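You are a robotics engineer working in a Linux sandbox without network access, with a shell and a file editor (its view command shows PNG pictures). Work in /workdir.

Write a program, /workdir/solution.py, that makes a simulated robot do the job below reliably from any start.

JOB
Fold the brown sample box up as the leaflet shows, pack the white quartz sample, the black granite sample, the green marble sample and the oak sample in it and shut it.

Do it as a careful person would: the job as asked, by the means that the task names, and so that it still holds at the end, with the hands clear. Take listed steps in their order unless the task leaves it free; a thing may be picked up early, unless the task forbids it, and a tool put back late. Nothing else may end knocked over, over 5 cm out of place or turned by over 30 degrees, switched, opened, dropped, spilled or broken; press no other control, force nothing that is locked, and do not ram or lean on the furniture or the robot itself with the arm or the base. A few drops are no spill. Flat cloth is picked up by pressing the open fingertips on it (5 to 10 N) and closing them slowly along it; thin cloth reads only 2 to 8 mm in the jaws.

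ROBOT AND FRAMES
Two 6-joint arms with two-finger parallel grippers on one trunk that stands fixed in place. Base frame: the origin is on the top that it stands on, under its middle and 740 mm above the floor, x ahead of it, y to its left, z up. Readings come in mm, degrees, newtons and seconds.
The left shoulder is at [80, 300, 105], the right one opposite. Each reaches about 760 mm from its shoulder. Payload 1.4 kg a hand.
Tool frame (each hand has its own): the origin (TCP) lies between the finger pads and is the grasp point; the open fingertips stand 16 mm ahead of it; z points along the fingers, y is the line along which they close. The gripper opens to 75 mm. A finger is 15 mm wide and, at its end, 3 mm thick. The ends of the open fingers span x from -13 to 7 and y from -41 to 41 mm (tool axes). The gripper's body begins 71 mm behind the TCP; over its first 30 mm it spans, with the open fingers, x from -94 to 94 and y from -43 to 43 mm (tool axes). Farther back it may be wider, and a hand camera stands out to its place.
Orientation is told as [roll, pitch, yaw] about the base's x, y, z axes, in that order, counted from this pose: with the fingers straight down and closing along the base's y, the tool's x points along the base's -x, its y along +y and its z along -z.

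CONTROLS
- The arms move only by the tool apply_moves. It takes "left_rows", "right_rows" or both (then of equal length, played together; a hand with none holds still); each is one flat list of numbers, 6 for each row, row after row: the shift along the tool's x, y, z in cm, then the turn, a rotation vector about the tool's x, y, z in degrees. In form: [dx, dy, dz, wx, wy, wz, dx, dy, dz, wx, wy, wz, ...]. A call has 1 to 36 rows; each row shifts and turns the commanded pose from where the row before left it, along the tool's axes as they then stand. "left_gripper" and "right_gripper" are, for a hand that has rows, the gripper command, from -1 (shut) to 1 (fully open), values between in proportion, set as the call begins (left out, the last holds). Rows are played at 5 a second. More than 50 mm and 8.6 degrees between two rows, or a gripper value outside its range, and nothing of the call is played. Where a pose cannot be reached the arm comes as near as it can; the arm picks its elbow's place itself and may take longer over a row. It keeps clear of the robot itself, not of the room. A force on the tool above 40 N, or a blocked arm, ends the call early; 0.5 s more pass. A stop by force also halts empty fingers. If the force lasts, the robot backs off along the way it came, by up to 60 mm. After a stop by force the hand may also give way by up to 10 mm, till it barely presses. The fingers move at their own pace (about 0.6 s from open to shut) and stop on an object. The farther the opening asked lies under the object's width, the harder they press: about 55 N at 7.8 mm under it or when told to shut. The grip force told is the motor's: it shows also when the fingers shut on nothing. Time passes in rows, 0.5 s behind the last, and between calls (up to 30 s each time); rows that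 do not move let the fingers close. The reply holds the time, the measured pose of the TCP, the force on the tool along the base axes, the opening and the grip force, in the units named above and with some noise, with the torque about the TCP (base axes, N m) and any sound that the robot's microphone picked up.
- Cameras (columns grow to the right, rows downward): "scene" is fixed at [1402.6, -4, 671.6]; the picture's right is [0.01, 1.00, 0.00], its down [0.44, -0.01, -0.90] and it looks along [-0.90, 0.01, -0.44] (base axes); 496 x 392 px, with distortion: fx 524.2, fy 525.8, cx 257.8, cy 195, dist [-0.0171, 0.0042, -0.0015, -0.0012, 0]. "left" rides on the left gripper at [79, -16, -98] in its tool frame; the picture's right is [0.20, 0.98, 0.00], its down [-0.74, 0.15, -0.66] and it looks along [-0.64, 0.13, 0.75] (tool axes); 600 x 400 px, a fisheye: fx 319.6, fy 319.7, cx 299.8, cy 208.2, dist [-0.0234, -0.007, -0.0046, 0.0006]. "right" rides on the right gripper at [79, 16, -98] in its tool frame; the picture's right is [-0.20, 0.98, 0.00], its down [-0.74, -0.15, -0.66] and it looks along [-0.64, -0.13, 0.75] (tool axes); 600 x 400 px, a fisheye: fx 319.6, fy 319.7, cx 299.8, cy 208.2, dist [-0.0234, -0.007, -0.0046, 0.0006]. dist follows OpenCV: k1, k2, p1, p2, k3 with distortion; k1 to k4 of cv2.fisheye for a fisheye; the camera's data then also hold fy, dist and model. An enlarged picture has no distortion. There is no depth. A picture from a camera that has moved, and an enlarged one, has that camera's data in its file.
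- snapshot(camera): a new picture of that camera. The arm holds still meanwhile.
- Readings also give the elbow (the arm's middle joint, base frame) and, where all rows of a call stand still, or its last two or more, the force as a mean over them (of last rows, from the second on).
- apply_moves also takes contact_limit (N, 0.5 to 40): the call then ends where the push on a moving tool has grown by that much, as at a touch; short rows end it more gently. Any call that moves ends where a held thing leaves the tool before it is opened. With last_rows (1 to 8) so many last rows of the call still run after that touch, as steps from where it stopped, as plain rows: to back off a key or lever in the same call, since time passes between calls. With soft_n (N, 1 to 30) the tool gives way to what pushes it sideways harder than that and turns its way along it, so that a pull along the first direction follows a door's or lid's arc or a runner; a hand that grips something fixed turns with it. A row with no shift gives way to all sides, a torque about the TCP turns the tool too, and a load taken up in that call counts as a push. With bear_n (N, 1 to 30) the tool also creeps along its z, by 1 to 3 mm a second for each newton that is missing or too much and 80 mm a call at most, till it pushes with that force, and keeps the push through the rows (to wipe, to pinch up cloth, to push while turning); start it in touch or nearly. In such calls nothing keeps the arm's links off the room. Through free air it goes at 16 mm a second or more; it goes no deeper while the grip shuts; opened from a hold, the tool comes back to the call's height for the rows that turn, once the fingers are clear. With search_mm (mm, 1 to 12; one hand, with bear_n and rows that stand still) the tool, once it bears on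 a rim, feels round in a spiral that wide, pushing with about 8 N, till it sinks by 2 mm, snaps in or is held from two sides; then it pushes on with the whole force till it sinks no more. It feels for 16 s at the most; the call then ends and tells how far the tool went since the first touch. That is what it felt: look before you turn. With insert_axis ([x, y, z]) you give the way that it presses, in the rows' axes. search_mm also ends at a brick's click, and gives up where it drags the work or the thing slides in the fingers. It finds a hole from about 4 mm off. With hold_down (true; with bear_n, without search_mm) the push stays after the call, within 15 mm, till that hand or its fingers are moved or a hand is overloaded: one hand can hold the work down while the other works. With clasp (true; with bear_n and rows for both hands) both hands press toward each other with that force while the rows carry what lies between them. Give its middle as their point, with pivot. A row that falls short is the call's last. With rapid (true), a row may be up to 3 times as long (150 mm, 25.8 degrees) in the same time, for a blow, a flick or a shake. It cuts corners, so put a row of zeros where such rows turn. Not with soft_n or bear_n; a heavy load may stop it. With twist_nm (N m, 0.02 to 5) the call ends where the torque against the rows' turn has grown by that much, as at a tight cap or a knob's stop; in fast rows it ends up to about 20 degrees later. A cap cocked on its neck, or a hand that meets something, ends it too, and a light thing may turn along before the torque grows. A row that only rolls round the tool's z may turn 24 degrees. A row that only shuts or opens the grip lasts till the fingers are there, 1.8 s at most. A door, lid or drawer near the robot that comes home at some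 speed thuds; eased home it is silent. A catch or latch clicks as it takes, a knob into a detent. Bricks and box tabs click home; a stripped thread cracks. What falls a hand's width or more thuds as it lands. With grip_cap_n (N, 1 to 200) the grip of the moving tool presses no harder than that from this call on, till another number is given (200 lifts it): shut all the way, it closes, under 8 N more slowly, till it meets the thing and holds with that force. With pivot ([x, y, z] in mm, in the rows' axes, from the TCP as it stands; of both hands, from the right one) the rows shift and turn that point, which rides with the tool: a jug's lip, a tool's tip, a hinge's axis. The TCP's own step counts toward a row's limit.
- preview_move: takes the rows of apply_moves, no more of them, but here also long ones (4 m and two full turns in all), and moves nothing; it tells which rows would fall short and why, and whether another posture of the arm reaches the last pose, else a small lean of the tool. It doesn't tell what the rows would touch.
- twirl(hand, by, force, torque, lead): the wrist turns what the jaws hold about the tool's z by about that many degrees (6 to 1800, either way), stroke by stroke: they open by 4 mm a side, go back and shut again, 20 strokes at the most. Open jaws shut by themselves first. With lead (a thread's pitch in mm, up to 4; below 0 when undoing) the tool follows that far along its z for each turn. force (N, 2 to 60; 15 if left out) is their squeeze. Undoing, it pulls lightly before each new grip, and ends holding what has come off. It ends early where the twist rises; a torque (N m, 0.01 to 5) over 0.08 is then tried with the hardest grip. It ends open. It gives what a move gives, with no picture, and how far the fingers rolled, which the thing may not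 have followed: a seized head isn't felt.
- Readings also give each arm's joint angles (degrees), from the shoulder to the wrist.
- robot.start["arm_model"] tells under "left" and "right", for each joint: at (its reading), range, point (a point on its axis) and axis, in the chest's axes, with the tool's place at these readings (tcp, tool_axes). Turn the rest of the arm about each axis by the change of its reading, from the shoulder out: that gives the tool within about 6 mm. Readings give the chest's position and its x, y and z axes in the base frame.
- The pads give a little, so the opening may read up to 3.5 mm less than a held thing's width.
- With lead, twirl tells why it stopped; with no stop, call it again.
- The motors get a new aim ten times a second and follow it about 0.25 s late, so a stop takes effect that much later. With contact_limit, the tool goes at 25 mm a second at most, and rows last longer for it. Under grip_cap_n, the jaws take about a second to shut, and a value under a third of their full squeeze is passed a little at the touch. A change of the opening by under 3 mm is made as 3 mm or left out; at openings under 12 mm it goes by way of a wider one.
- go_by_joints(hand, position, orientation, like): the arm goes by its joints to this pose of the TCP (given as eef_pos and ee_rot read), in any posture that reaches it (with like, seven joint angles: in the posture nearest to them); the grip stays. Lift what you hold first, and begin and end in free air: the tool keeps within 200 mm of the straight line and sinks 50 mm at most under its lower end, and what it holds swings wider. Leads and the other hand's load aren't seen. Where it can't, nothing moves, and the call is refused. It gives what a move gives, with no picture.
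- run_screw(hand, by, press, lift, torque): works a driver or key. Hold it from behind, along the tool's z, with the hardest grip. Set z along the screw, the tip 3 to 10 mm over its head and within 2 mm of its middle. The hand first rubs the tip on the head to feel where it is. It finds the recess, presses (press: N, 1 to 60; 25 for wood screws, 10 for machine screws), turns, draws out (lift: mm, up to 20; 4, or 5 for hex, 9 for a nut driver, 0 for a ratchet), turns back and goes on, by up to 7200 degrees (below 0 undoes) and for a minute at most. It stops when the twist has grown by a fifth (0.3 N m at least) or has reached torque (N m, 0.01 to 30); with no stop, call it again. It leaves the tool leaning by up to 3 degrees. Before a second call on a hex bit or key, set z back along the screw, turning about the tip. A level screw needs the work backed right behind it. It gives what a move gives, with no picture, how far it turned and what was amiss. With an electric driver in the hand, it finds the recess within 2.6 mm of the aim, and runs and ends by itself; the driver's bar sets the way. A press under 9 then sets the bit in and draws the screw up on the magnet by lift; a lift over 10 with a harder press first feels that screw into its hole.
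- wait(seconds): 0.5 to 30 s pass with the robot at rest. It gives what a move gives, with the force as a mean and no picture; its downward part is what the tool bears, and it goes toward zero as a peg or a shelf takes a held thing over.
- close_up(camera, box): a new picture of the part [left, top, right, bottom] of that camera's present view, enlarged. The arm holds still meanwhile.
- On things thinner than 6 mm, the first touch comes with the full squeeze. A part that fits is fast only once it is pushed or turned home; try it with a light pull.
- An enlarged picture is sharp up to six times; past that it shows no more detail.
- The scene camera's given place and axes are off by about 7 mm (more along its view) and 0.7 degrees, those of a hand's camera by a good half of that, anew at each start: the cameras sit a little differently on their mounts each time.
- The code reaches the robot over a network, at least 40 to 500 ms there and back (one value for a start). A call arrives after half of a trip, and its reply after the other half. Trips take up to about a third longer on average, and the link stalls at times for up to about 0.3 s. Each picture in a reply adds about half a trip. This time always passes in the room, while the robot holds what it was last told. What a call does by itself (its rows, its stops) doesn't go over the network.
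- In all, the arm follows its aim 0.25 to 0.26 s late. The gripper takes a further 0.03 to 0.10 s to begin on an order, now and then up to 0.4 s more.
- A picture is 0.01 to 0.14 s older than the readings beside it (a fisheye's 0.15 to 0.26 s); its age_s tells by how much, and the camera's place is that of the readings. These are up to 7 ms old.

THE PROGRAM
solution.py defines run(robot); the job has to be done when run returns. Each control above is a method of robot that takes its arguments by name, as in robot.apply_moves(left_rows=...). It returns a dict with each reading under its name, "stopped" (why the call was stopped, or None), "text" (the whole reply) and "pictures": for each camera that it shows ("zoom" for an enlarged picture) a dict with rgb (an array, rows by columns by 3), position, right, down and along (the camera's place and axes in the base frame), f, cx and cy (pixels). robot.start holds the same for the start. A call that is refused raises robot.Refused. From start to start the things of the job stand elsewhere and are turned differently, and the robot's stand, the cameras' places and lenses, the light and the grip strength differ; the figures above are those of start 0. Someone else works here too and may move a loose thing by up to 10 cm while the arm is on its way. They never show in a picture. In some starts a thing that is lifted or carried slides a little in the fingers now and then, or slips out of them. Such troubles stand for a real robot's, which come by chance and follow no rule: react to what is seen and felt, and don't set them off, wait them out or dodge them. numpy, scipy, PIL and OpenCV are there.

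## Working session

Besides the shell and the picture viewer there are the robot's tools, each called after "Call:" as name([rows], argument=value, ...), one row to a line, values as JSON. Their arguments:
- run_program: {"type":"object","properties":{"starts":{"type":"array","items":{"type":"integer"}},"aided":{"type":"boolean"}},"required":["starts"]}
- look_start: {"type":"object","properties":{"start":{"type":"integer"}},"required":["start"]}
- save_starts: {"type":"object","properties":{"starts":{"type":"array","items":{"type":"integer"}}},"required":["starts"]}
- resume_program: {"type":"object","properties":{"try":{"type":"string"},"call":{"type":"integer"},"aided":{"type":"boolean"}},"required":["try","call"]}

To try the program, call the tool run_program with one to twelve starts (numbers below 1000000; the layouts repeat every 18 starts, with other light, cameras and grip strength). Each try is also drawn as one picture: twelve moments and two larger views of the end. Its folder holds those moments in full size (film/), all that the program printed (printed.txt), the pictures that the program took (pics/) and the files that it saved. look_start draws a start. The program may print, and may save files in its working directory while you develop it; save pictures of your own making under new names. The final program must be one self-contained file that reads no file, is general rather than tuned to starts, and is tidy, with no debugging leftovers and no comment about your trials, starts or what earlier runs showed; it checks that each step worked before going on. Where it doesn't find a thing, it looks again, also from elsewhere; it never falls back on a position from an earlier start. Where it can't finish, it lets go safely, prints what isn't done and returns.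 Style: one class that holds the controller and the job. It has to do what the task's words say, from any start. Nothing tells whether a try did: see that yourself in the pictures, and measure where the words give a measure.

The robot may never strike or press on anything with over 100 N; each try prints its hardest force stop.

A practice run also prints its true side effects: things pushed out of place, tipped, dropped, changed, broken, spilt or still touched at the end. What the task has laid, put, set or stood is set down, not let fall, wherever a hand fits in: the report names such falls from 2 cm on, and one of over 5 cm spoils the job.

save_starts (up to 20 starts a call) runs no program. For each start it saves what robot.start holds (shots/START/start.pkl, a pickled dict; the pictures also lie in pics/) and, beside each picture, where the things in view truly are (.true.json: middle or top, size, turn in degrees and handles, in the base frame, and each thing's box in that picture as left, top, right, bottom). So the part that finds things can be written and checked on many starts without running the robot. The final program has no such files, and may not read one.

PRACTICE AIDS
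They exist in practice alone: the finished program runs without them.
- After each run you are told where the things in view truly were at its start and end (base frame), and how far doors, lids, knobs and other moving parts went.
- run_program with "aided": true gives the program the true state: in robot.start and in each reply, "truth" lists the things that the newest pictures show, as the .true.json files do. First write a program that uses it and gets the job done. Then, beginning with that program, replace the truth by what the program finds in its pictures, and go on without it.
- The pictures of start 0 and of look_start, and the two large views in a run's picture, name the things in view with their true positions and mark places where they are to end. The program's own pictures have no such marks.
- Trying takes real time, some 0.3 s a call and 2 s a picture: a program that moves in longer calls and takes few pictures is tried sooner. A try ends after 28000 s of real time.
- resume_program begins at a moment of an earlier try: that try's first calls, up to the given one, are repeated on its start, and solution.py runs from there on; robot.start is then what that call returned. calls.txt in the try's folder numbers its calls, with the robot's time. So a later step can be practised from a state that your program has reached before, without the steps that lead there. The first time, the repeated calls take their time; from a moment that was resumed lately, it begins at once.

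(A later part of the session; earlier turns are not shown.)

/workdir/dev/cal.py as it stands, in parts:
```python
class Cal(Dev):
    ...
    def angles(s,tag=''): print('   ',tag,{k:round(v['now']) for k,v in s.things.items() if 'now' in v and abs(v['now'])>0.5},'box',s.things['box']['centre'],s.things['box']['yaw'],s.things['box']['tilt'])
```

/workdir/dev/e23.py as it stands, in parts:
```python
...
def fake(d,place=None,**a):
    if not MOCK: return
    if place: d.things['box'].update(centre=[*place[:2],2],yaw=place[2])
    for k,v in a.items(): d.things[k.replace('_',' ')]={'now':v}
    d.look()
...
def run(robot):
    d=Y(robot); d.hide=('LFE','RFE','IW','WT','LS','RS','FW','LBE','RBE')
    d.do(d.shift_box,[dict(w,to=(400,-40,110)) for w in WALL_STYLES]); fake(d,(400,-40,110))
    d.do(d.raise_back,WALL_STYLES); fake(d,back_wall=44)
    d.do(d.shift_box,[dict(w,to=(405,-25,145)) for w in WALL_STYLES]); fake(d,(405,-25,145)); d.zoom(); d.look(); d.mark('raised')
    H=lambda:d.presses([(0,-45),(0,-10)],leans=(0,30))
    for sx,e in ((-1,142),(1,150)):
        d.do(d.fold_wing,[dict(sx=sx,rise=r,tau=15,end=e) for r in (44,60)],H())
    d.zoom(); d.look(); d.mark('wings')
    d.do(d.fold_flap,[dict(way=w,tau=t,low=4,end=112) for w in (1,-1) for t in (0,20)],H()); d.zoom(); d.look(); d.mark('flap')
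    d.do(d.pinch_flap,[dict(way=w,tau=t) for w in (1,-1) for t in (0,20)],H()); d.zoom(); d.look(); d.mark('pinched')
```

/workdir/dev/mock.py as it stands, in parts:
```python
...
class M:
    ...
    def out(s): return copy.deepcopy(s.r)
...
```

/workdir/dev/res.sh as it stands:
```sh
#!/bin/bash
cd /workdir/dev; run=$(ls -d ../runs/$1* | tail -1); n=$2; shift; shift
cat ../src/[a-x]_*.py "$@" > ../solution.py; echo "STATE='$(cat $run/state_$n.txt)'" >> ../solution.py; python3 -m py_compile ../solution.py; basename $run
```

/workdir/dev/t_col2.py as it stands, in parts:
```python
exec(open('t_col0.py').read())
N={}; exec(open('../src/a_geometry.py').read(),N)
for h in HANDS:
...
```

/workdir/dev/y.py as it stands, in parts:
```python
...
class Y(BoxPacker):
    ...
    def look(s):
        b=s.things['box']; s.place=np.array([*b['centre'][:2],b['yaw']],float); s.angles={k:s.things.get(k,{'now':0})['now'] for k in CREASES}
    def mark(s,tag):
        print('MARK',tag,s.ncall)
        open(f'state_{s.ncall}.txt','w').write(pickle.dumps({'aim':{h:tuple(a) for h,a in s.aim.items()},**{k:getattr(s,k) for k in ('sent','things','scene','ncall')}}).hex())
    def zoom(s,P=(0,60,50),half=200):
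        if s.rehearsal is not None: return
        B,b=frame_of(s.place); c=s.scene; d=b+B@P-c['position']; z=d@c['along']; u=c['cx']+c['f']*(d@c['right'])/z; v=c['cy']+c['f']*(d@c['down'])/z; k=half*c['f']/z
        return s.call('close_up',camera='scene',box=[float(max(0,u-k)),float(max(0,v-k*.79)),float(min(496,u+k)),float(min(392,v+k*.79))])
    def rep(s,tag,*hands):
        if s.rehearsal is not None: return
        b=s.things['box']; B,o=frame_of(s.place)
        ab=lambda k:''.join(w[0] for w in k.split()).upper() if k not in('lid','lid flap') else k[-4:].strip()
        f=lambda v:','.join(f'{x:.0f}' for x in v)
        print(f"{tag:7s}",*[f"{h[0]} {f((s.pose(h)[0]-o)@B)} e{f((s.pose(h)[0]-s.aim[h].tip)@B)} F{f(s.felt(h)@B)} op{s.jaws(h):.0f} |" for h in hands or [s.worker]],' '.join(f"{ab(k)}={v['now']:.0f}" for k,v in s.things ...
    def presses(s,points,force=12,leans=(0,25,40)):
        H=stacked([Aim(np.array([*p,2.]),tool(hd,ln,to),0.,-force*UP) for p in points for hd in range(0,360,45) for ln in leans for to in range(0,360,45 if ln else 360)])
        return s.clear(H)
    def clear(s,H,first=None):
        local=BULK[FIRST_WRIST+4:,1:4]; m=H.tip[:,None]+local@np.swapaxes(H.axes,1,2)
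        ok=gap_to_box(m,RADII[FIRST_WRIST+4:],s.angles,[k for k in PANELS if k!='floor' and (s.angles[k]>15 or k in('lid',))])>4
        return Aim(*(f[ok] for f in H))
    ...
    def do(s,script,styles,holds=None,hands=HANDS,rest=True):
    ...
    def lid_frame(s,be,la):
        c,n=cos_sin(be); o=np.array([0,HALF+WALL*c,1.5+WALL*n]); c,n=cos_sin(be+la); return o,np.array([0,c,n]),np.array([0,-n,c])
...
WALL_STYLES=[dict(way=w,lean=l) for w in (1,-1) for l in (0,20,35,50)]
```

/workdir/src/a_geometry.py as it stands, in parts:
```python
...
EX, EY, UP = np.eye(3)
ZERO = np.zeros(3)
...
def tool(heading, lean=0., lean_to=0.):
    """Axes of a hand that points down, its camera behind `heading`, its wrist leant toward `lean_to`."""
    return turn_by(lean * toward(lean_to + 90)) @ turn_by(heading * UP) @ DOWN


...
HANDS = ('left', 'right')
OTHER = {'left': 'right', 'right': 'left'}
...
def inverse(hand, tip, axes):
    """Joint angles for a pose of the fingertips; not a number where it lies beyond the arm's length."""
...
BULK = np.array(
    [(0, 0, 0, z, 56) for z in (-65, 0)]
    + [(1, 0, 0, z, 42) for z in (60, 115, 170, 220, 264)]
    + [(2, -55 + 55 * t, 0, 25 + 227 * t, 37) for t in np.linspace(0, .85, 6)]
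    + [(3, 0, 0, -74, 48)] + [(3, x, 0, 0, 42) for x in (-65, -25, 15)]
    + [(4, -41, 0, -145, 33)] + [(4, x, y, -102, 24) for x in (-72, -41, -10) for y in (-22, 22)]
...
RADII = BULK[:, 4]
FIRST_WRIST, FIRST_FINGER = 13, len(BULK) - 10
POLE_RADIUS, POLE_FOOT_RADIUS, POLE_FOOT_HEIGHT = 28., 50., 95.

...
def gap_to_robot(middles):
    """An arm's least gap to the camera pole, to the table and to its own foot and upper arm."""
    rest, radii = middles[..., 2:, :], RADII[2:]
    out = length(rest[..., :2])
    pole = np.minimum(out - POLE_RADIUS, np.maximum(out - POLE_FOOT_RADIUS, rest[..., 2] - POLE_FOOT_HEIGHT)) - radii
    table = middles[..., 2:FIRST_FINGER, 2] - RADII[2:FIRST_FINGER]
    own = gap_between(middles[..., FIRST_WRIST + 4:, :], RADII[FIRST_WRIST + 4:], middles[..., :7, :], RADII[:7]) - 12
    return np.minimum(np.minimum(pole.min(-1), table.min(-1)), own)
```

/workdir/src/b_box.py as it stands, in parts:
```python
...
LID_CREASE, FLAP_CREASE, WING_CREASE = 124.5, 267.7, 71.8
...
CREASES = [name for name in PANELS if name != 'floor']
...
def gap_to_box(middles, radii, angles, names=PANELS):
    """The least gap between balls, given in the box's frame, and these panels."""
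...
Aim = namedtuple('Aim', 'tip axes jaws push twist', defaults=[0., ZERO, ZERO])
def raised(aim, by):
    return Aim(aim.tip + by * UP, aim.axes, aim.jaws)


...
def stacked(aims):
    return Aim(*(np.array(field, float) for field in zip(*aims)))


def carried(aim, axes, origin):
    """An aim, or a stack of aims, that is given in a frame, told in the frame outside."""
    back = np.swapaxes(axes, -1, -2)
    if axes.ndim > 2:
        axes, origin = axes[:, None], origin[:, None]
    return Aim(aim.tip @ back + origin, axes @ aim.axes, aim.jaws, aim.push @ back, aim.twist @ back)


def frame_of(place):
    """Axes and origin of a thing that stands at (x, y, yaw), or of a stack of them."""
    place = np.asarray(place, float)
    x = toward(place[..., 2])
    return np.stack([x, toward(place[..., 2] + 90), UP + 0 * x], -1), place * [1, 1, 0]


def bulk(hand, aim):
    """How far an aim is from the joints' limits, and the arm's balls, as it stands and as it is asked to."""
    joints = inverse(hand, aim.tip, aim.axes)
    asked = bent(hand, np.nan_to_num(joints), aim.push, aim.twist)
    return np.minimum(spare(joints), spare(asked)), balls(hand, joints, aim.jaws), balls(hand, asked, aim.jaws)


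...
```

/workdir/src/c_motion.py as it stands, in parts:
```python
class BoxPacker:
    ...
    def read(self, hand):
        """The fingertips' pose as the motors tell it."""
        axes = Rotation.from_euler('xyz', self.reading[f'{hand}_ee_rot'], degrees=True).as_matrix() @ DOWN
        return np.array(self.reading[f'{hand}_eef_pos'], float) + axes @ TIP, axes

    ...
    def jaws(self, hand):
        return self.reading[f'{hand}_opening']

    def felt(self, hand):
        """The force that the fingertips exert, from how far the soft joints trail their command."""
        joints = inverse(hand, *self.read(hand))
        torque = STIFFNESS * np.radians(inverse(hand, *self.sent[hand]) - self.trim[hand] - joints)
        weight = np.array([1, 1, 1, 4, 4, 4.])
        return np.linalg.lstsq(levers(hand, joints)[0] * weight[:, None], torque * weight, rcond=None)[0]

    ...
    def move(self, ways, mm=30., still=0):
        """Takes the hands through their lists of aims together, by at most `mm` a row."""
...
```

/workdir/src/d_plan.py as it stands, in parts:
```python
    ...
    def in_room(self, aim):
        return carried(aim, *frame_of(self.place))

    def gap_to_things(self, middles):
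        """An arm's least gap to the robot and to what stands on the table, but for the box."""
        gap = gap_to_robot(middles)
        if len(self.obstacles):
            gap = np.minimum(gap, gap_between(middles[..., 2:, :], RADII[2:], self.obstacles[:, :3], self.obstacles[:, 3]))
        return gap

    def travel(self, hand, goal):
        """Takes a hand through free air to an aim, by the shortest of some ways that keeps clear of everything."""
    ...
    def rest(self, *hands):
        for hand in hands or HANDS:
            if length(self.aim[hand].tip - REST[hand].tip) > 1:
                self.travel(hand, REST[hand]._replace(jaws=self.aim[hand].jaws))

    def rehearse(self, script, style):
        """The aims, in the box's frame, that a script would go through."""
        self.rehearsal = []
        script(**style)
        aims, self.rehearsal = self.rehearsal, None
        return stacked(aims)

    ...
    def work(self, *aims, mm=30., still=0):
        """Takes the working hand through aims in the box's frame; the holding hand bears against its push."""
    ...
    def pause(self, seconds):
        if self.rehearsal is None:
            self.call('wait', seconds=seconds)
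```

```bash
cd /workdir/dev; python3 - <<'E'
s=open('y.py').read()
b=s.index('WALL_STYLES')
s=s[:b]+'''    def push_flap(s,head,lean,wait=5):
        be=s.angles['back wall']; R=tool(head,lean,90)
        def P(be,d,n,push=ZERO): o,S,N=s.lid_frame(be,0); return Aim(o+S*(FLAP_CREASE-LID_CREASE+d)+N*n,R,0.,push)
        s.work(raised(P(be,42,22),45)); s.work(P(be,42,20)); s.work(P(be,15,21),P(be*.9,-5,25,-2*EY),mm=8); s.rep('push')
        s.work(P(be*.4,-14,24,-3*EY-UP),P(0,-20,19,-3*EY-2*UP),mm=10); s.rep('push')
        s.work(P(0,-25,8,-EY-5*UP),mm=6); s.rep('push'); s.pause(wait); s.rep('held'); s.zoom()
        s.work(P(0,-15,30),P(be*.6,10,40),raised(P(be,20,40),30),mm=12); s.rep('off')
    def pack(s,name,slot):
        t=s.things[name]; B,o=frame_of(s.place); out=[]
        for h,a,b,lean in product(HANDS,range(4),range(4),(0,12,24)):
            G=lambda p,hd,z,j:Aim(np.array([*p[:2],z]),tool(hd,lean,hd+180),j)
            pick=G(t['centre'],t['yaw']+90*a,9,64); put=G(slot,90*b,8,54)
            aims=stacked([pick,raised(pick,75),s.in_room(raised(put,75)),s.in_room(put)]); r,m,_=bulk(h,aims)
            g=gap_to_box((m-o)@B,RADII,s.angles,CREASES).min()
            out.append((min(3*r.min(),s.gap_to_things(m).min(),3*g,40)-lean/6,h,pick,put,a,b,lean,g))
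        room,h,pick,put,*st=max(out,key=lambda o:o[0]); print('PACK',name,h,room,st); s.worker=h; s.rest(OTHER[h])
        s.travel(h,raised(pick,60)); s.move({h:[pick]},mm=15); s.move({h:[pick._replace(jaws=0)]},still=3); s.move({h:[raised(pick,75)._replace(jaws=0)]}); print(s.jaws(h))
        s.travel(h,s.in_room(raised(put,75))._replace(jaws=0)); s.work(raised(put,8)._replace(jaws=0),mm=20); s.work(raised(put,-1.5)._replace(jaws=0),mm=5); s.rep('put')
        s.work(put,still=2); s.work(raised(put,75)); print((np.array(s.things[name]['centre'])-o)@B,s.things[name]['yaw']-s.place[2])
    def close(s,head,lean=45,d=122):
        be=s.angles['back wall']
        def P(be,la,n=-2,push=ZERO,d=d,ln=None):
            o,S,N=s.lid_frame(be,la); ln=np.interp(be+la,[100,170],[lean,10]) if ln is None else ln
            return Aim(o+S*d+N*n,tool(head,ln,90),0.,push)
        s.work(P(be,0,25,d=190)); s.work(P(be,0,-22,d=170),P(be,0,-18)); s.rep('under')
        s.work(P(45,0,-6),P(60,0),P(75,0),P(90,0),mm=20); s.rep('up')
        for a,b in ((0,30),(30,50),(50,65),(65,75),(75,83),(83,90)):
            s.work(*[P(90,t,push=-EY*t/90*(1+0)) for t in np.linspace(a,b,3)[1:]],mm=12); s.rep('shut')
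            if b in(65,75): s.zoom((0,0,50),130)
        for f in (5,12): s.work(P(90,90,push=-f*UP-2*EY)); s.rep('press')
        s.zoom((0,0,50),130); s.mark('pressed')
        s.work(P(90,90),raised(P(90,90),30),raised(P(90,90),90),mm=10); s.rep('off'); s.pause(3); s.zoom((0,0,50),150); s.rep('later')
'''+s[b:]
open('y.py','w').write(s)
E
head -6 e23.py > fake.py
cat > e24.py <<'E'
def run(robot):
    d=Y(robot); d.hide=('LFE','RFE','IW','WT','LS','RS','FW','LBE','RBE')
    d.do(d.push_flap,[dict(head=h,lean=l) for h in (0,180) for l in (0,15)],d.presses([(0,-45),(0,-10)],leans=(0,30))); d.zoom(); d.look(); d.mark('flap'); fake(d,lid_flap=100)
    d.do(d.shift_box,[dict(w,to=(370,0,140)) for w in WALL_STYLES]); fake(d,(370,0,140)); d.zoom(); d.look()
    for n,p in zip(('white quartz sample','black granite sample','green marble sample','oak sample'),((-30,28),(30,28),(-30,-26),(30,-26))): d.pack(n,p)
    d.rest(); d.zoom(); d.look(); d.mark('packed')
    d.do(d.close,[dict(head=h,lean=l) for h in (0,180,90,270) for l in (45,55)])
E
./res.sh 048 300 y.py fake.py e24.py; time python3 mock.py
```

```text
048_start6
DO push_flap right {'head': 180, 'lean': 15} room 23
MARK flap 317
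DO shift_box left {'way': 1, 'lean': 20, 'to': (370, 0, 140)} room 84
PACK white quartz sample left 9.386859818902105 [1, 2, 12, np.float64(3.795619939634035)]
0.0
[  79.2 -141.1   14. ] -316.0
PACK black granite sample left 12.696606804352747 [1, 1, 0, np.float64(4.232202268117582)]
0.0
[ 204.3 -147.1   14. ] -316.0
PACK green marble sample left 5.3652970879390764 [1, 2, 12, np.float64(2.4550990293130255)]
0.0
[132.7 -81.9  14. ] -308.0
PACK oak sample left 12.696606804353024 [1, 1, 0, np.float64(4.232202268117675)]
0.0
[ 149.5 -206.1   14. ] -315.0
MARK packed 364
MARK pressed 364
MARK pressed 364
MARK pressed 364
MARK pressed 364
MARK pressed 364
MARK pressed 364
MARK pressed 364
MARK pressed 364
DO close right {'head': 180, 'lean': 45} room -13
real	0m2.039s
user	0m1.682s
sys	0m0.185s
```

```bash
cd /workdir/dev; sed -i "s/        print('MARK',tag,s.ncall)/        if s.rehearsal is not None: return\n        print('MARK',tag,s.ncall)/" y.py
cat >> e24.py <<'E'
def why(robot):
    d=Y(robot)
    for place in ((370,0,140),(400,0,140),(370,0,120),(370,30,160)):
      for st in [dict(head=h,lean=l) for h in (0,180,90,270) for l in (45,)]:
        aims=d.rehearse(d.close,st); a=carried(aims,*frame_of(place)); r,b,k=bulk('right',a); q=inverse('right',a.tip,a.axes)
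        print(place,st,r.astype(int)[::2],gap_to_robot(b).astype(int)[:6])
E
./res.sh 048 300 y.py fake.py e24.py; python3 mock.py why
```

```text
048_start6
(370, 0, 140) {'head': 0, 'lean': 45} [ 6  9 26 27 27 27 27 22 21 24 24 17] [ -7 -35  -3  64 105 113]
(370, 0, 140) {'head': 180, 'lean': 45} [12 13 38 43 40 35 26 21 19 22 22 15] [  8 -13  22  73 111 115]
(370, 0, 140) {'head': 90, 'lean': 45} [ -8 -15 -45 -52 -54 -55 -55 -55 -55 -55 -55 -55] [-50 -55 -26  20  66 109]
(370, 0, 140) {'head': 270, 'lean': 45} [22 17 45 51 41 29 19 11  9 13 13  2] [-43 -53 -22  12  58 101]
(400, 0, 140) {'head': 0, 'lean': 45} [-2  9 21 23 24 24 24 19 17 20 20 13] [  6 -16  16  82 109 115]
(400, 0, 140) {'head': 180, 'lean': 45} [24 16 41 45 43 33 23 16 14 17 17  9] [ 32  16  50  98 115 118]
(400, 0, 140) {'head': 90, 'lean': 45} [  9 -18 -41 -49 -51 -52 -52 -52 -53 -53 -53 -53] [-25 -28   2  44  88 113]
(400, 0, 140) {'head': 270, 'lean': 45} [ 29  19  48  51  40  26  13  -2 -99 -99 -99 -99] [-22 -28   3  37  80 119]
(370, 0, 120) {'head': 0, 'lean': 45} [16 22 43 52 43 33 25 19 18 21 21 14] [-17 -34   1  26  51  84]
(370, 0, 120) {'head': 180, 'lean': 45} [-59 -14   8  15  17  18  19  19  19  19  19  18] [ -7 -35   3  58  87 113]
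(370, 0, 120) {'head': 90, 'lean': 45} [  7  11 -24 -39 -43 -45 -46 -46 -47 -47 -47 -47] [ -3  -6  11  38  76 104]
(370, 0, 120) {'head': 270, 'lean': 45} [17 22 45 49 40 28 18 11  9 13 13  3] [ 38  20  43  61  92 109]
(370, 30, 160) {'head': 0, 'lean': 45} [-61 -36 -10   3   7   8   9   9  10  10  10  10] [ 39  23  45  87 115 118]
(370, 30, 160) {'head': 180, 'lean': 45} [22 36 42 48 39 28 19 12 10 14 14  5] [ 40  29  59 101 121 122]
(370, 30, 160) {'head': 90, 'lean': 45} [ 19  20  -8 -26 -32 -35 -36 -37 -37 -37 -37 -37] [ 67  59  45  92 118 119]
(370, 30, 160) {'head': 270, 'lean': 45} [ 21  32  42  46  36  23  12   1 -99   2   2 -99] [ 79  67  53  95 120 121]
```

```bash
cd /workdir/dev; sed -i "s/(370,0,140)) for w/(375,15,150)) for w/; s/fake(d,(370,0,140))/fake(d,(375,15,150))/" e24.py; ./res.sh 048 300 y.py fake.py e24.py; python3 mock.py | grep -v '^[\[0]'
```

```text
048_start6
DO push_flap right {'head': 180, 'lean': 15} room 23
MARK flap 317
DO shift_box left {'way': 1, 'lean': 20, 'to': (375, 15, 150)} room 84
PACK white quartz sample left 9.386859818902318 [1, 2, 12, np.float64(3.795619939634106)]
PACK black granite sample left 12.696606804352715 [1, 3, 0, np.float64(4.232202268117572)]
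PACK green marble sample left 9.013904863981034 [1, 3, 0, np.float64(3.004634954660345)]
PACK oak sample left 12.696606804352662 [1, 1, 0, np.float64(4.232202268117554)]
MARK packed 364
DO close right {'head': 90, 'lean': 45} room -139
```

Call:
resume_program(try="runs/048_start6", call=300, aided=true)

```text
start 6: the program ran to its end; ended at 728 s after 64 calls; force stops 0; side effects: none; picture: runs/049_start6/film.png
truly, at the start (base frame, mm): brown sample box middle [239.0, -90.0, 2.0], turned 73.0 degrees; white quartz sample middle [400.0, 159.0, 14.0], turned -176.0 degrees; brown sample box inside top [237.0, -89.0, 3.0], turned 73.0 degrees; black granite sample middle [308.0, 244.0, 14.0], turned -176.0 degrees; green marble sample middle [321.0, 148.0, 14.0], turned -168.0 degrees; oak sample middle [388.0, 254.0, 14.0], turned -175.0 degrees; blue sample tray middle [354.0, 201.0, 6.0], turned -172.0 degrees; brown sample box left front ear middle [307.0, -216.0, 2.0], turned to -0.0 degrees (shut 90.0, open 0.0); brown sample box inner wall middle [387.0, -135.0, 2.0], turned to -0.0 degrees (shut 90.0, open 0.0); brown sample box wall top middle [361.0, -127.0, 2.0], turned to -0.0 degrees (shut 90.0, open 0.0); brown sample box front wall middle [335.0, -119.0, 2.0], turned to -0.0 degrees (shut 90.0, open 0.0); brown sample box left side middle [209.0, -186.0, 2.0], turned to -0.0 degrees (shut 90.0, open 0.0); brown sample box right front ear middle [366.0, -24.0, 2.0], turned to -0.0 degrees (shut 90.0, open 0.0); brown sample box right side middle [268.0, 6.0, 2.0], turned to -0.0 degrees (shut 90.0, open 0.0); brown sample box left back ear middle [114.0, -157.0, 2.0], turned to 0.0 degrees (shut 90.0, open 0.0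); brown sample box right back ear middle [172.0, 35.0, 2.0], turned to 0.0 degrees (shut 90.0, open 0.0)
truly, at the end (base frame, mm): brown sample box middle [381.0, 6.0, 2.0], turned 150.0 degrees; white quartz sample middle [391.0, -36.0, 13.0], turned -118.0 degrees; brown sample box inside top [381.0, 4.0, 3.0], turned 150.0 degrees; black granite sample middle [341.0, -2.0, 13.0], turned -30.0 degrees; green marble sample middle [417.0, 15.0, 13.0], turned -120.0 degrees; oak sample middle [367.0, 44.0, 13.0], turned 150.0 degrees; brown sample box lid flap middle [249.0, -220.0, 36.0], turned to 100.3 degrees (shut 90.0, open 0.0); brown sample box left lid wing middle [345.0, -202.0, 30.0], turned to 83.4 degrees (shut 90.0, open 0.0); blue sample tray middle [349.0, 213.0, 6.0], turned -174.0 degrees; brown sample box lid middle [282.0, -163.0, 12.0], turned to -1.5 degrees (shut 90.0, open 0.0); brown sample box right lid wing middle [218.0, -127.0, 30.0], turned to 84.5 degrees (shut 90.0, open 0.0); brown sample box right front ear middle [378.0, 93.0, 25.0], turned to 89.6 degrees (shut 90.0, open 0.0); brown sample box left back ear middle [386.0, -82.0, 25.0], turned to 89.7 degrees (shut 90.0, open 0.0); brown sample box back wall middle [330.0, -81.0, 4.0], turned to 5.8 degrees (shut 90.0, open 0.0); red t-shirt middle [78.0, 531.0, 34.0], its own corners (two of the hem, then the upper outer ends) [[115.0, 537.0, 1.0], [67.0, 503.0, 1.0], [34.0, 442.0, 1.0], [83.0, 598.0, 1.0]], the middle of its top edge [51.0, 509.0, 60.0], 17% lying open; brown sample box wall top middle [419.0, 69.0, 50.0], turned to 83.6 degrees (shut 90.0, open 0.0)
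truly, parts that move: brown sample box left front ear turns from 90 (shut) to 0 (open) degrees: -0 at the start, -0 to -0 on the way, -0 at the end; brown sample box inner wall turns from 90 (shut) to 0 (open) degrees: -0 at the start, -0 to 96.4 on the way, 95.5 at the end; brown sample box wall top turns from 90 (shut) to 0 (open) degrees: -0 at the start, -0 to 85 on the way, 83.6 at the end; brown sample box front wall turns from 90 (shut) to 0 (open) degrees: -0 at the start, -0 to 90.5 on the way, 89.4 at the end; brown sample box left side turns from 90 (shut) to 0 (open) degrees: -0 at the start, -0 to 91.5 on the way, 91.2 at the end; brown sample box right front ear turns from 90 (shut) to 0 (open) degrees: -0 at the start, -0 to 89.6 on the way, 89.6 at the end; brown sample box right side turns from 90 (shut) to 0 (open) degrees: -0 at the start, -0 to 91.6 on the way, 91.2 at the end; brown sample box left back ear turns from 90 (shut) to 0 (open) degrees: 0 at the start, 0 to 91.1 on the way, 89.7 at the end
DO push_flap right {'head': 180, 'lean': 15} room 23
push    r 2,245,91 e2,2,3 F-0,-4,-3 op0 | BW=22 RLW=84 LLW=84 flap=111 | 403 -26 2 145 0 
push    r 1,243,23 e1,-5,3 F-0,-2,-3 op0 | BW=22 RLW=84 LLW=84 flap=149 | 403 -26 2 145 0 
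push    r -0,240,10 e-0,-3,1 F-0,-0,-4 op0 | BW=22 RLW=84 LLW=84 flap=170 | 403 -26 2 145 0 
held    r -0,240,10 e-0,-3,1 F-0,-0,-4 op0 | BW=22 RLW=84 LLW=84 flap=170 | 403 -26 2 145 0 
off     r 1,257,147 e1,0,-1 F-0,0,1 op0 | BW=4 RLW=84 LLW=84 flap=100 | 403 -26 2 145 0 
MARK flap 317
DO shift_box left {'way': 1, 'lean': 20, 'to': (375, 15, 150)} room 84
slid    l 57,-87,28 e-11,2,5 F1,-0,-0 op9 | BW=5 RLW=84 LLW=84 flap=100 | 381 6 5 150 2 
PACK white quartz sample left 9.53009398549145 [1, 2, 12, np.float64(3.843364661830483)]
44.3
put     l -28,28,11 e2,0,4 F-1,0,-2 op44 | BW=6 RLW=84 LLW=83 flap=100 | 381 6 1 150 0 
[-28.9  26.   13. ] -270.0
PACK black granite sample left 12.696606804352768 [1, 3, 0, np.float64(4.2322022681175895)]
44.3
put     l 30,27,9 e-0,-1,2 F-0,0,-1 op44 | BW=6 RLW=84 LLW=83 flap=100 | 381 6 1 150 0 
[30.6 26.9 13. ] -180.0
PACK green marble sample left 5.3718999342689955 [1, 2, 12, np.float64(2.457299978089665)]
44.3
put     l -30,-25,11 e0,1,4 F-1,-0,-2 op44 | BW=6 RLW=84 LLW=83 flap=100 | 381 6 1 150 0 
[-26.7 -25.8  13. ] -270.0
PACK oak sample left 12.696606804352939 [1, 1, 0, np.float64(4.232202268117646)]
44.0
put     l 29,-24,11 e-1,2,5 F-0,-0,-2 op44 | BW=6 RLW=84 LLW=83 flap=100 | 381 6 1 150 0 
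[ 31.1 -25.9  13. ] 0.0
MARK packed 364
DO close right {'head': 0, 'lean': 55} room -120
```

```bash
cd /workdir/dev; sed -i "s/return Aim(o+S\*d+N\*n,tool(head,ln,90),0.,push)/return Aim(np.maximum(o+S*d+N*n,[-999,-999,3]),tool(head,ln,90),0.,push)/; s/s.work(P(45,0,-6),P(60,0)/s.work(P(25,0,-12),P(45,0,-6),P(60,0)/" y.py
cat > e25.py <<'E'
def run(robot):
    d=Y(robot); d.hide=('LFE','RFE','IW','WT','FW','LBE','RBE')
    d.do(d.close,[dict(head=h,lean=l) for h in (0,180,90,270) for l in (30,38,45)])
def why(robot):
    d=Y(robot); print(d.angles)
    for place in (d.place,):
      for st in [dict(head=h,lean=l) for h in (0,180,90,270) for l in (35,)]:
        aims=d.rehearse(d.close,st); a=carried(aims,*frame_of(place)); r,b,k=bulk('right',a); q=inverse('right',a.tip,a.axes)
        print(place,st,r.astype(int),gap_to_robot(b).astype(int)[:6])
E
./res.sh 049 364 y.py fake.py e25.py; python3 mock.py why; python3 mock.py
```

```text
049_start6
{'front wall': 89.4, 'wall top': 83.6, 'inner wall': 95.5, 'back wall': 5.8, 'lid': -1.5, 'lid flap': 100.3, 'left side': 91.2, 'left front ear': 89.6, 'left back ear': 89.7, 'left lid wing': 83.4, 'right side': 91.2, 'right front ear': 89.6, 'right back ear': 98.3, 'right lid wing': 84.5}
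[381.   6. 150.] {'head': 0, 'lean': 35} [-53 -41 -15 -10  -1   4   8  12  13  14  15  16  16  16  16  16  17  17  17  17  17  17  17  16  -1] [-24 -10  26  36  85 115]
[381.   6. 150.] {'head': 180, 'lean': 35} [ 31  23  23  33  37  36  36  38  37  31  28  24  21  18  17  15  14  15  16  18  18  18  18  10 -99] [  2   0  44  68 114 120]
[381.   6. 150.] {'head': 90, 'lean': 35} [ 23  14   6   1 -12 -22 -30 -35 -38 -40 -42 -42 -43 -43 -44 -44 -44 -44 -44 -44 -44 -44 -44 -44 -44] [ 11  11  21  33  66 104]
[381.   6. 150.] {'head': 270, 'lean': 35} [ 29  20  21  34  37  35  35  35  34  27  23  18  14  10   8   4   1   3   5   8   8   8   8 -99 -99] [23 22 31 35 67 96]
DO close right {'head': 0, 'lean': 30} room -132
```

```bash
cd /workdir/dev; sed -i "s/raised(P(90,90),30),raised(P(90,90),90),mm=10/raised(P(90,90,ln=20),30),raised(P(90,90,d=100,ln=35),80),mm=10/" y.py;  ./res.sh 049 364 y.py fake.py e25.py; python3 mock.py
```

```text
049_start6
DO close right {'head': 180, 'lean': 30} room 9
MARK pressed 379
```

Call:
resume_program(try="runs/049_start6", call=364, aided=true)

```text
start 6: the program crashed; ended at 760 s after 19 calls; force stops 0; side effects: none; picture: runs/050_start6/film.png
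truly, at the start (base frame, mm): brown sample box middle [239.0, -90.0, 2.0], turned 73.0 degrees; white quartz sample middle [400.0, 159.0, 14.0], turned -176.0 degrees; brown sample box inside top [237.0, -89.0, 3.0], turned 73.0 degrees; black granite sample middle [308.0, 244.0, 14.0], turned -176.0 degrees; green marble sample middle [321.0, 148.0, 14.0], turned -168.0 degrees; oak sample middle [388.0, 254.0, 14.0], turned -175.0 degrees; blue sample tray middle [354.0, 201.0, 6.0], turned -172.0 degrees; brown sample box left front ear middle [307.0, -216.0, 2.0], turned to -0.0 degrees (shut 90.0, open 0.0); brown sample box inner wall middle [387.0, -135.0, 2.0], turned to -0.0 degrees (shut 90.0, open 0.0); brown sample box wall top middle [361.0, -127.0, 2.0], turned to -0.0 degrees (shut 90.0, open 0.0); brown sample box front wall middle [335.0, -119.0, 2.0], turned to -0.0 degrees (shut 90.0, open 0.0); brown sample box left side middle [209.0, -186.0, 2.0], turned to -0.0 degrees (shut 90.0, open 0.0); brown sample box right front ear middle [366.0, -24.0, 2.0], turned to -0.0 degrees (shut 90.0, open 0.0); brown sample box right side middle [268.0, 6.0, 2.0], turned to -0.0 degrees (shut 90.0, open 0.0); brown sample box left back ear middle [114.0, -157.0, 2.0], turned to 0.0 degrees (shut 90.0, open 0.0); brown sample box right back ear middle [172.0, 35.0, 2.0], turned to 0.0 degrees (shut 90.0, open 0.0)
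truly, at the end (base frame, mm): brown sample box middle [404.0, 42.0, 2.0], turned 148.0 degrees; white quartz sample middle [412.0, -1.0, 13.0], turned -119.0 degrees; brown sample box inside top [403.0, 41.0, 3.0], turned 148.0 degrees; black granite sample middle [363.0, 34.0, 13.0], turned -31.0 degrees; green marble sample middle [439.0, 49.0, 13.0], turned -121.0 degrees; oak sample middle [389.0, 79.0, 13.0], turned 149.0 degrees; blue sample tray middle [352.0, 246.0, 6.0], turned -170.0 degrees; brown sample box lid flap middle [319.0, -97.0, 165.0], turned to 100.3 degrees (shut 90.0, open 0.0); brown sample box left lid wing middle [400.0, -112.0, 107.0], turned to 75.1 degrees (shut 90.0, open 0.0); brown sample box lid middle [327.0, -83.0, 96.0], turned to 19.0 degrees (shut 90.0, open 0.0); brown sample box right side middle [338.0, 82.0, 26.0], turned to 88.7 degrees (shut 90.0, open 0.0); brown sample box wall top middle [442.0, 105.0, 50.0], turned to 83.6 degrees (shut 90.0, open 0.0); red t-shirt middle [78.0, 531.0, 34.0], its own corners (two of the hem, then the upper outer ends) [[115.0, 537.0, 1.0], [67.0, 503.0, 1.0], [34.0, 442.0, 1.0], [83.0, 598.0, 1.0]], the middle of its top edge [51.0, 509.0, 60.0], 17% lying open; brown sample box front wall middle [444.0, 108.0, 26.0], turned to 89.4 degrees (shut 90.0, open 0.0); brown sample box inner wall middle [440.0, 101.0, 27.0], turned to 95.5 degrees (shut 90.0, open 0.0); brown sample box right lid wing middle [269.0, -31.0, 108.0], turned to 75.7 degrees (shut 90.0, open 0.0)
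truly, parts that move: brown sample box left front ear turns from 90 (shut) to 0 (open) degrees: -0 at the start, -0 to 89.6 on the way, 89.6 at the end; brown sample box inner wall turns from 90 (shut) to 0 (open) degrees: -0 at the start, -0 to 96.3 on the way, 95.5 at the end; brown sample box wall top turns from 90 (shut) to 0 (open) degrees: -0 at the start, -0 to 84.2 on the way, 83.6 at the end; brown sample box front wall turns from 90 (shut) to 0 (open) degrees: -0 at the start, -0 to 89.7 on the way, 89.4 at the end; brown sample box left side turns from 90 (shut) to 0 (open) degrees: -0 at the start, -0 to 91.2 on the way, 91.1 at the end; brown sample box right front ear turns from 90 (shut) to 0 (open) degrees: -0 at the start, -0 to 89.9 on the way, 89.9 at the end; brown sample box right side turns from 90 (shut) to 0 (open) degrees: -0 at the start, -0 to 91.2 on the way, 88.7 at the end; brown sample box left back ear turns from 90 (shut) to 0 (open) degrees: 0 at the start, 0 to 107 on the way, 91.2 at the end
RS=91 BW=5 lid=-2 RLW=84 LLW=83 flap=100 | 391 21 2 149 0 
up      r 0,81,171 e0,2,-0 F0,-1,-0 op0 | LS=91 RS=91 BW=76 lid=8 RLW=84 LLW=83 flap=100 | 394 24 2 148 0 
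shut    r 1,21,156 e1,3,-0 F0,-1,-0 op0 | LS=91 RS=91 BW=91 lid=18 RLW=84 LLW=83 flap=100 | 394 24 2 148 0 
shut    r 1,-17,133 e1,-1,3 F-0,-1,-1 op0 | LS=91 RS=91 BW=91 lid=40 RLW=84 LLW=83 flap=100 | 394 24 2 148 0 
shut    r 0,-34,129 e0,-1,27 F0,-4,-7 op0 | LS=91 RS=91 BW=91 lid=41 RLW=84 LLW=83 flap=100 | 402 38 2 149 0 
shut    r 0,-38,128 e0,3,45 F1,-6,-12 op0 | LS=91 RS=91 BW=91 lid=41 RLW=83 LLW=82 flap=100 | 404 42 2 149 0 
shut    r 1,-39,126 e1,5,60 F1,-9,-17 op0 | LS=91 RS=91 BW=91 lid=41 RLW=81 LLW=81 flap=100 | 404 42 2 149 0 
shut    r 1,-40,125 e1,5,74 F1,-11,-21 op0 | LS=91 RS=90 BW=91 lid=41 RLW=80 LLW=80 flap=100 | 404 42 2 149 0 
press   r 1,-41,121 e1,4,69 F1,-12,-24 op0 | LS=91 RS=89 BW=91 lid=41 RLW=76 LLW=75 flap=100 | 404 42 2 149 0 
press   r 1,-40,116 e1,5,64 F1,-12,-30 op0 | LS=91 RS=88 BW=91 lid=42 RLW=76 LLW=75 flap=100 | 404 42 1 149 0 
MARK pressed 379
off     r 2,-7,233 e2,16,102 F2,-30,-24 op0 | LS=91 RS=89 BW=42 lid=19 RLW=76 LLW=75 flap=100 | 404 42 2 148 0 
later   r 2,-7,232 e2,17,101 F2,-30,-24 op0 | LS=91 RS=89 BW=42 lid=19 RLW=76 LLW=75 flap=100 | 404 42 2 148 0 
['right hand out of reach, approached as far as the arm can: row 14 (row 14: joint 4 at its end (1 is at the shoulder); short by 9.0 mm and 1.0 degrees)']
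Traceback (most recent call last):
  File "solution.py", line 652, in run
    d.do(d.close,[dict(head=h,lean=l) for h in (0,180,90,270) for l in (30,38,45)])
    ~~~~^^^^^^^^^^^^^^^^^^^^^^^^^^^^^^^^^^^^^^^^^^^^^^^^^^^^^^^^^^^^^^^^^^^^^^^^^^^
  File "solution.py", line 545, in do
    if rest: s.rest(h)
             ~~~~~~^^^
  File "solution.py", line 449, in rest
    self.travel(hand, REST[hand]._replace(jaws=self.aim[hand].jaws))
    ~~~~~~~~~~~^^^^^^^^^^^^^^^^^^^^^^^^^^^^^^^^^^^^^^^^^^^^^^^^^^^^^
  File "solution.py", line 444, in travel
    self.move({hand: best[1]}, mm=48)
    ~~~~~~~~~^^^^^^^^^^^^^^^^^^^^^^^^
  File "solution.py", line 374, in move
    self.play(poses)
    ~~~~~~~~~^^^^^^^
  File "solution.py", line 404, in play
    raise RuntimeError(reply['stopped'] or 'a move fell short')
RuntimeError: a move fell short
```

```bash
cd /workdir/dev; python3 - <<'E'
s=open('y.py').read()
s=s.replace("s.work(P(be,0,25,d=190)); s.work(P(be,0,-22,d=170),P(be,0,-18)); s.rep('under')","s.work(P(be,0,25,d=190)); s.work(P(be,0,-22,d=170),P(be,0,-14,d=140)); s.rep('under')")
s=s.replace("s.work(P(25,0,-12),P(45,0,-6)","s.work(P(max(be,15),0,-12,d=134),P(max(be,28),0,-12,d=128),P(45,0,-6)")
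s=s.replace("s.work(*[P(90,t,push=-EY*t/90*(1+0)) for t in np.linspace(a,b,3)[1:]],mm=12); s.rep('shut')","s.work(*[P(90,t,push=-EY*t/90*(1+0)) for t in np.linspace(a,b,3)[1:]],mm=12); s.rep('shut')\n            if s.rehearsal is None and s.felt(s.worker)[2]<-9: s.zoom((0,0,50),130); raise SystemExit")
b=s.index('WALL_STYLES')
s=s[:b]+'''    def push_wing(s,sx,head,lean,wait=1):
        be=s.angles['back wall']; R=tool(head,lean,90)
        def P(be,d,n,push=ZERO): o,S,N=s.lid_frame(be,0); return Aim(o+S*(205-LID_CREASE)+sx*EX*(WING_CREASE+d)+N*n,R,0.,push)
        s.work(raised(P(be,25,24),45)); s.work(P(be,25,26)); s.work(P(be,-5,27,-2*sx*EX),P(0,-20,22,-2*sx*EX-2*UP),mm=8); s.rep('push')
        s.work(P(0,-26,10,-5*UP),mm=6); s.rep('push'); s.pause(wait)
        s.work(P(0,-15,30),P(be,10,50),raised(P(be,10,50),30),mm=12); s.rep('off')
'''+s[b:]
open('y.py','w').write(s)
E
cat > e25.py <<'E'
def run(robot):
    d=Y(robot); d.hide=('LFE','RFE','IW','WT','FW','LBE','RBE')
    H=stacked([Aim(np.array([x,-26,22.]),tool(hd,ln,to),0.,-14*UP) for x in (-29,30) for hd in range(0,360,45) for ln in (0,25) for to in range(0,360,45)])
    for sx in (-1,1): d.do(d.push_wing,[dict(sx=sx,head=h,lean=l) for h in (90,270) for l in (0,15)],d.clear(H))
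    d.zoom(); d.look(); d.mark('wings')
    d.do(d.close,[dict(head=h,lean=l) for h in (0,180,90,270) for l in (38,45)],rest=False)
E
./res.sh 049 364 y.py fake.py e25.py; python3 mock.py
```

```text
049_start6
DO push_wing right {'sx': -1, 'head': 270, 'lean': 15} room 68
DO push_wing right {'sx': 1, 'head': 270, 'lean': 0} room 48
MARK wings 393
DO close right {'head': 270, 'lean': 45} room 7
MARK pressed 408
```

Call:
resume_program(try="runs/049_start6", call=364, aided=true)

```text
start 6: the program crashed; ended at 790 s after 32 calls; force stops 1, the hardest at 40 N; side effects: none; picture: runs/051_start6/film.png
truly, at the start (base frame, mm): brown sample box middle [239.0, -90.0, 2.0], turned 73.0 degrees; white quartz sample middle [400.0, 159.0, 14.0], turned -176.0 degrees; brown sample box inside top [237.0, -89.0, 3.0], turned 73.0 degrees; black granite sample middle [308.0, 244.0, 14.0], turned -176.0 degrees; green marble sample middle [321.0, 148.0, 14.0], turned -168.0 degrees; oak sample middle [388.0, 254.0, 14.0], turned -175.0 degrees; blue sample tray middle [354.0, 201.0, 6.0], turned -172.0 degrees; brown sample box left front ear middle [307.0, -216.0, 2.0], turned to -0.0 degrees (shut 90.0, open 0.0); brown sample box inner wall middle [387.0, -135.0, 2.0], turned to -0.0 degrees (shut 90.0, open 0.0); brown sample box wall top middle [361.0, -127.0, 2.0], turned to -0.0 degrees (shut 90.0, open 0.0); brown sample box front wall middle [335.0, -119.0, 2.0], turned to -0.0 degrees (shut 90.0, open 0.0); brown sample box left side middle [209.0, -186.0, 2.0], turned to -0.0 degrees (shut 90.0, open 0.0); brown sample box right front ear middle [366.0, -24.0, 2.0], turned to -0.0 degrees (shut 90.0, open 0.0); brown sample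 box right side middle [268.0, 6.0, 2.0], turned to -0.0 degrees (shut 90.0, open 0.0); brown sample box left back ear middle [114.0, -157.0, 2.0], turned to 0.0 degrees (shut 90.0, open 0.0); brown sample box right back ear middle [172.0, 35.0, 2.0], turned to 0.0 degrees (shut 90.0, open 0.0)
truly, at the end (base frame, mm): brown sample box middle [381.0, 6.0, 2.0], turned 150.0 degrees; white quartz sample middle [391.0, -36.0, 13.0], turned -118.0 degrees; brown sample box inside top [380.0, 4.0, 3.0], turned 150.0 degrees; black granite sample middle [341.0, -2.0, 13.0], turned -30.0 degrees; green marble sample middle [417.0, 15.0, 13.0], turned -120.0 degrees; oak sample middle [367.0, 44.0, 13.0], turned 150.0 degrees; brown sample box lid flap middle [248.0, -220.0, 34.0], turned to 100.3 degrees (shut 90.0, open 0.0); brown sample box lid middle [282.0, -163.0, 10.0], turned to -0.9 degrees (shut 90.0, open 0.0); brown sample box left lid wing middle [342.0, -201.0, 29.0], turned to 93.1 degrees (shut 90.0, open 0.0); brown sample box right lid wing middle [219.0, -128.0, 29.0], turned to 91.2 degrees (shut 90.0, open 0.0); brown sample box back wall middle [330.0, -81.0, 3.0], turned to 4.7 degrees (shut 90.0, open 0.0); blue sample tray middle [349.0, 213.0, 6.0], turned -174.0 degrees; brown sample box left back ear middle [386.0, -82.0, 25.0], turned to 89.7 degrees (shut 90.0, open 0.0); brown sample box right back ear middle [304.0, -29.0, 25.0], turned to 98.3 degrees (shut 90.0, open 0.0); red t-shirt middle [78.0, 531.0, 34.0], its own corners (two of the hem, then the upper outer ends) [[115.0, 537.0, 1.0], [67.0, 503.0, 1.0], [34.0, 442.0, 1.0], [83.0, 598.0, 1.0]], the middle of its top edge [51.0, 509.0, 60.0], 17% lying open; brown sample box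 left side middle [447.0, -33.0, 26.0], turned to 91.1 degrees (shut 90.0, open 0.0)
truly, parts that move: brown sample box left front ear turns from 90 (shut) to 0 (open) degrees: -0 at the start, -0 to 89.6 on the way, 89.6 at the end; brown sample box inner wall turns from 90 (shut) to 0 (open) degrees: -0 at the start, -0 to 95.5 on the way, 95.5 at the end; brown sample box wall top turns from 90 (shut) to 0 (open) degrees: -0 at the start, -0 to 83.6 on the way, 83.6 at the end; brown sample box front wall turns from 90 (shut) to 0 (open) degrees: -0 at the start, -0 to 89.4 on the way, 89.4 at the end; brown sample box left side turns from 90 (shut) to 0 (open) degrees: -0 at the start, -0 to 91.2 on the way, 91.1 at the end; brown sample box right front ear turns from 90 (shut) to 0 (open) degrees: -0 at the start, -0 to 89.6 on the way, 89.6 at the end; brown sample box right side turns from 90 (shut) to 0 (open) degrees: -0 at the start, -0 to 91.2 on the way, 91.1 at the end; brown sample box left back ear turns from 90 (shut) to 0 (open) degrees: 0 at the start, 0 to 89.7 on the way, 89.7 at the end
DO push_wing right {'sx': -1, 'head': 270, 'lean': 15} room 68
push    r -52,205,25 e-0,-0,1 F2,-0,-3 op0 | LS=91 RS=91 BW=6 lid=-2 RLW=84 LLW=137 flap=100 | 381 6 1 149 0 
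push    r -45,205,12 e0,0,0 F-0,-0,-6 op0 | LS=91 RS=91 BW=6 RLW=84 LLW=165 flap=100 | 381 6 1 149 0 
off     r -81,200,92 e1,1,-3 F0,0,1 op0 | LS=91 RS=91 BW=6 RLW=84 LLW=93 flap=100 | 381 6 1 149 0 
DO push_wing right {'sx': 1, 'head': 270, 'lean': 0} room 49
push    r 53,206,24 e1,1,1 F-2,-0,-3 op0 | LS=91 RS=91 BW=5 lid=-2 RLW=132 LLW=93 flap=100 | 381 6 1 150 0 
push    r 48,205,12 e2,0,0 F-0,-0,-5 op0 | LS=91 RS=91 BW=5 RLW=159 LLW=93 flap=100 | 381 6 1 150 0 
off     r 83,200,91 e1,-1,-1 F-0,-0,1 op0 | LS=91 RS=91 BW=5 RLW=91 LLW=93 flap=100 | 381 6 1 150 0 
MARK wings 393
DO close right {'head': 270, 'lean': 45} room 7
STOPPED stopped in row 4 (right hand): the force on the tool passed its limit at 40 N (the readings are from after the stop); the commanded pose is now the measured one
Traceback (most recent call last):
  File "solution.py", line 662, in run
    d.do(d.close,[dict(head=h,lean=l) for h in (0,180,90,270) for l in (38,45)],rest=False)
    ~~~~^^^^^^^^^^^^^^^^^^^^^^^^^^^^^^^^^^^^^^^^^^^^^^^^^^^^^^^^^^^^^^^^^^^^^^^^^^^^^^^^^^^
  File "solution.py", line 544, in do
    s.travel(h,s.in_room(Aim(*(f[0] for f in aims)))); script(**st)
                                                       ~~~~~~^^^^^^
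  File "solution.py", line 635, in close
    s.work(P(be,0,25,d=190)); s.work(P(be,0,-22,d=170),P(be,0,-14,d=140)); s.rep('under')
                              ~~~~~~^^^^^^^^^^^^^^^^^^^^^^^^^^^^^^^^^^^^^
  File "solution.py", line 483, in work
    self.move(ways, mm, still)
    ~~~~~~~~~^^^^^^^^^^^^^^^^^
  File "solution.py", line 374, in move
    self.play(poses)
    ~~~~~~~~~^^^^^^^
  File "solution.py", line 404, in play
    raise RuntimeError(reply['stopped'] or 'a move fell short')
RuntimeError: stopped in row 4 (right hand): the force on the tool passed its limit at 40 N (the readings are from after the stop); the commanded pose is now the measured one
```

```bash
cd /workdir/dev; python3 - <<'E'
p='../src/a_geometry.py'; s=open(p).read()
s=s.replace("""    table = middles[..., 2:FIRST_FINGER, 2] - RADII[2:FIRST_FINGER]
""","""    table = (rest[..., 2] - radii) * TABLE_WEIGHT[2:] + TABLE_GRACE[2:]
""")
s=s.replace("""POLE_RADIUS, POLE_FOOT""","""TABLE_WEIGHT = np.where(np.arange(len(BULK)) < FIRST_FINGER, 1, 3)      # fingers have to come close to the table
TABLE_GRACE = np.where(BULK[:, 3] == -6, 99, 0)
POLE_RADIUS, POLE_FOOT""")
open(p,'w').write(s)
E
cat > e25.py <<'E'
def run(robot):
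    d=Y(robot); d.hide=('LFE','RFE','IW','WT','FW','LBE','RBE')
    d.do(d.close,[dict(head=h,lean=l) for h in (0,180) for l in (42,50)],rest=False)
E
./res.sh 051 393 y.py fake.py e25.py; python3 mock.py
```

```text
051_start6
DO close right {'head': 180, 'lean': 42} room -12
```

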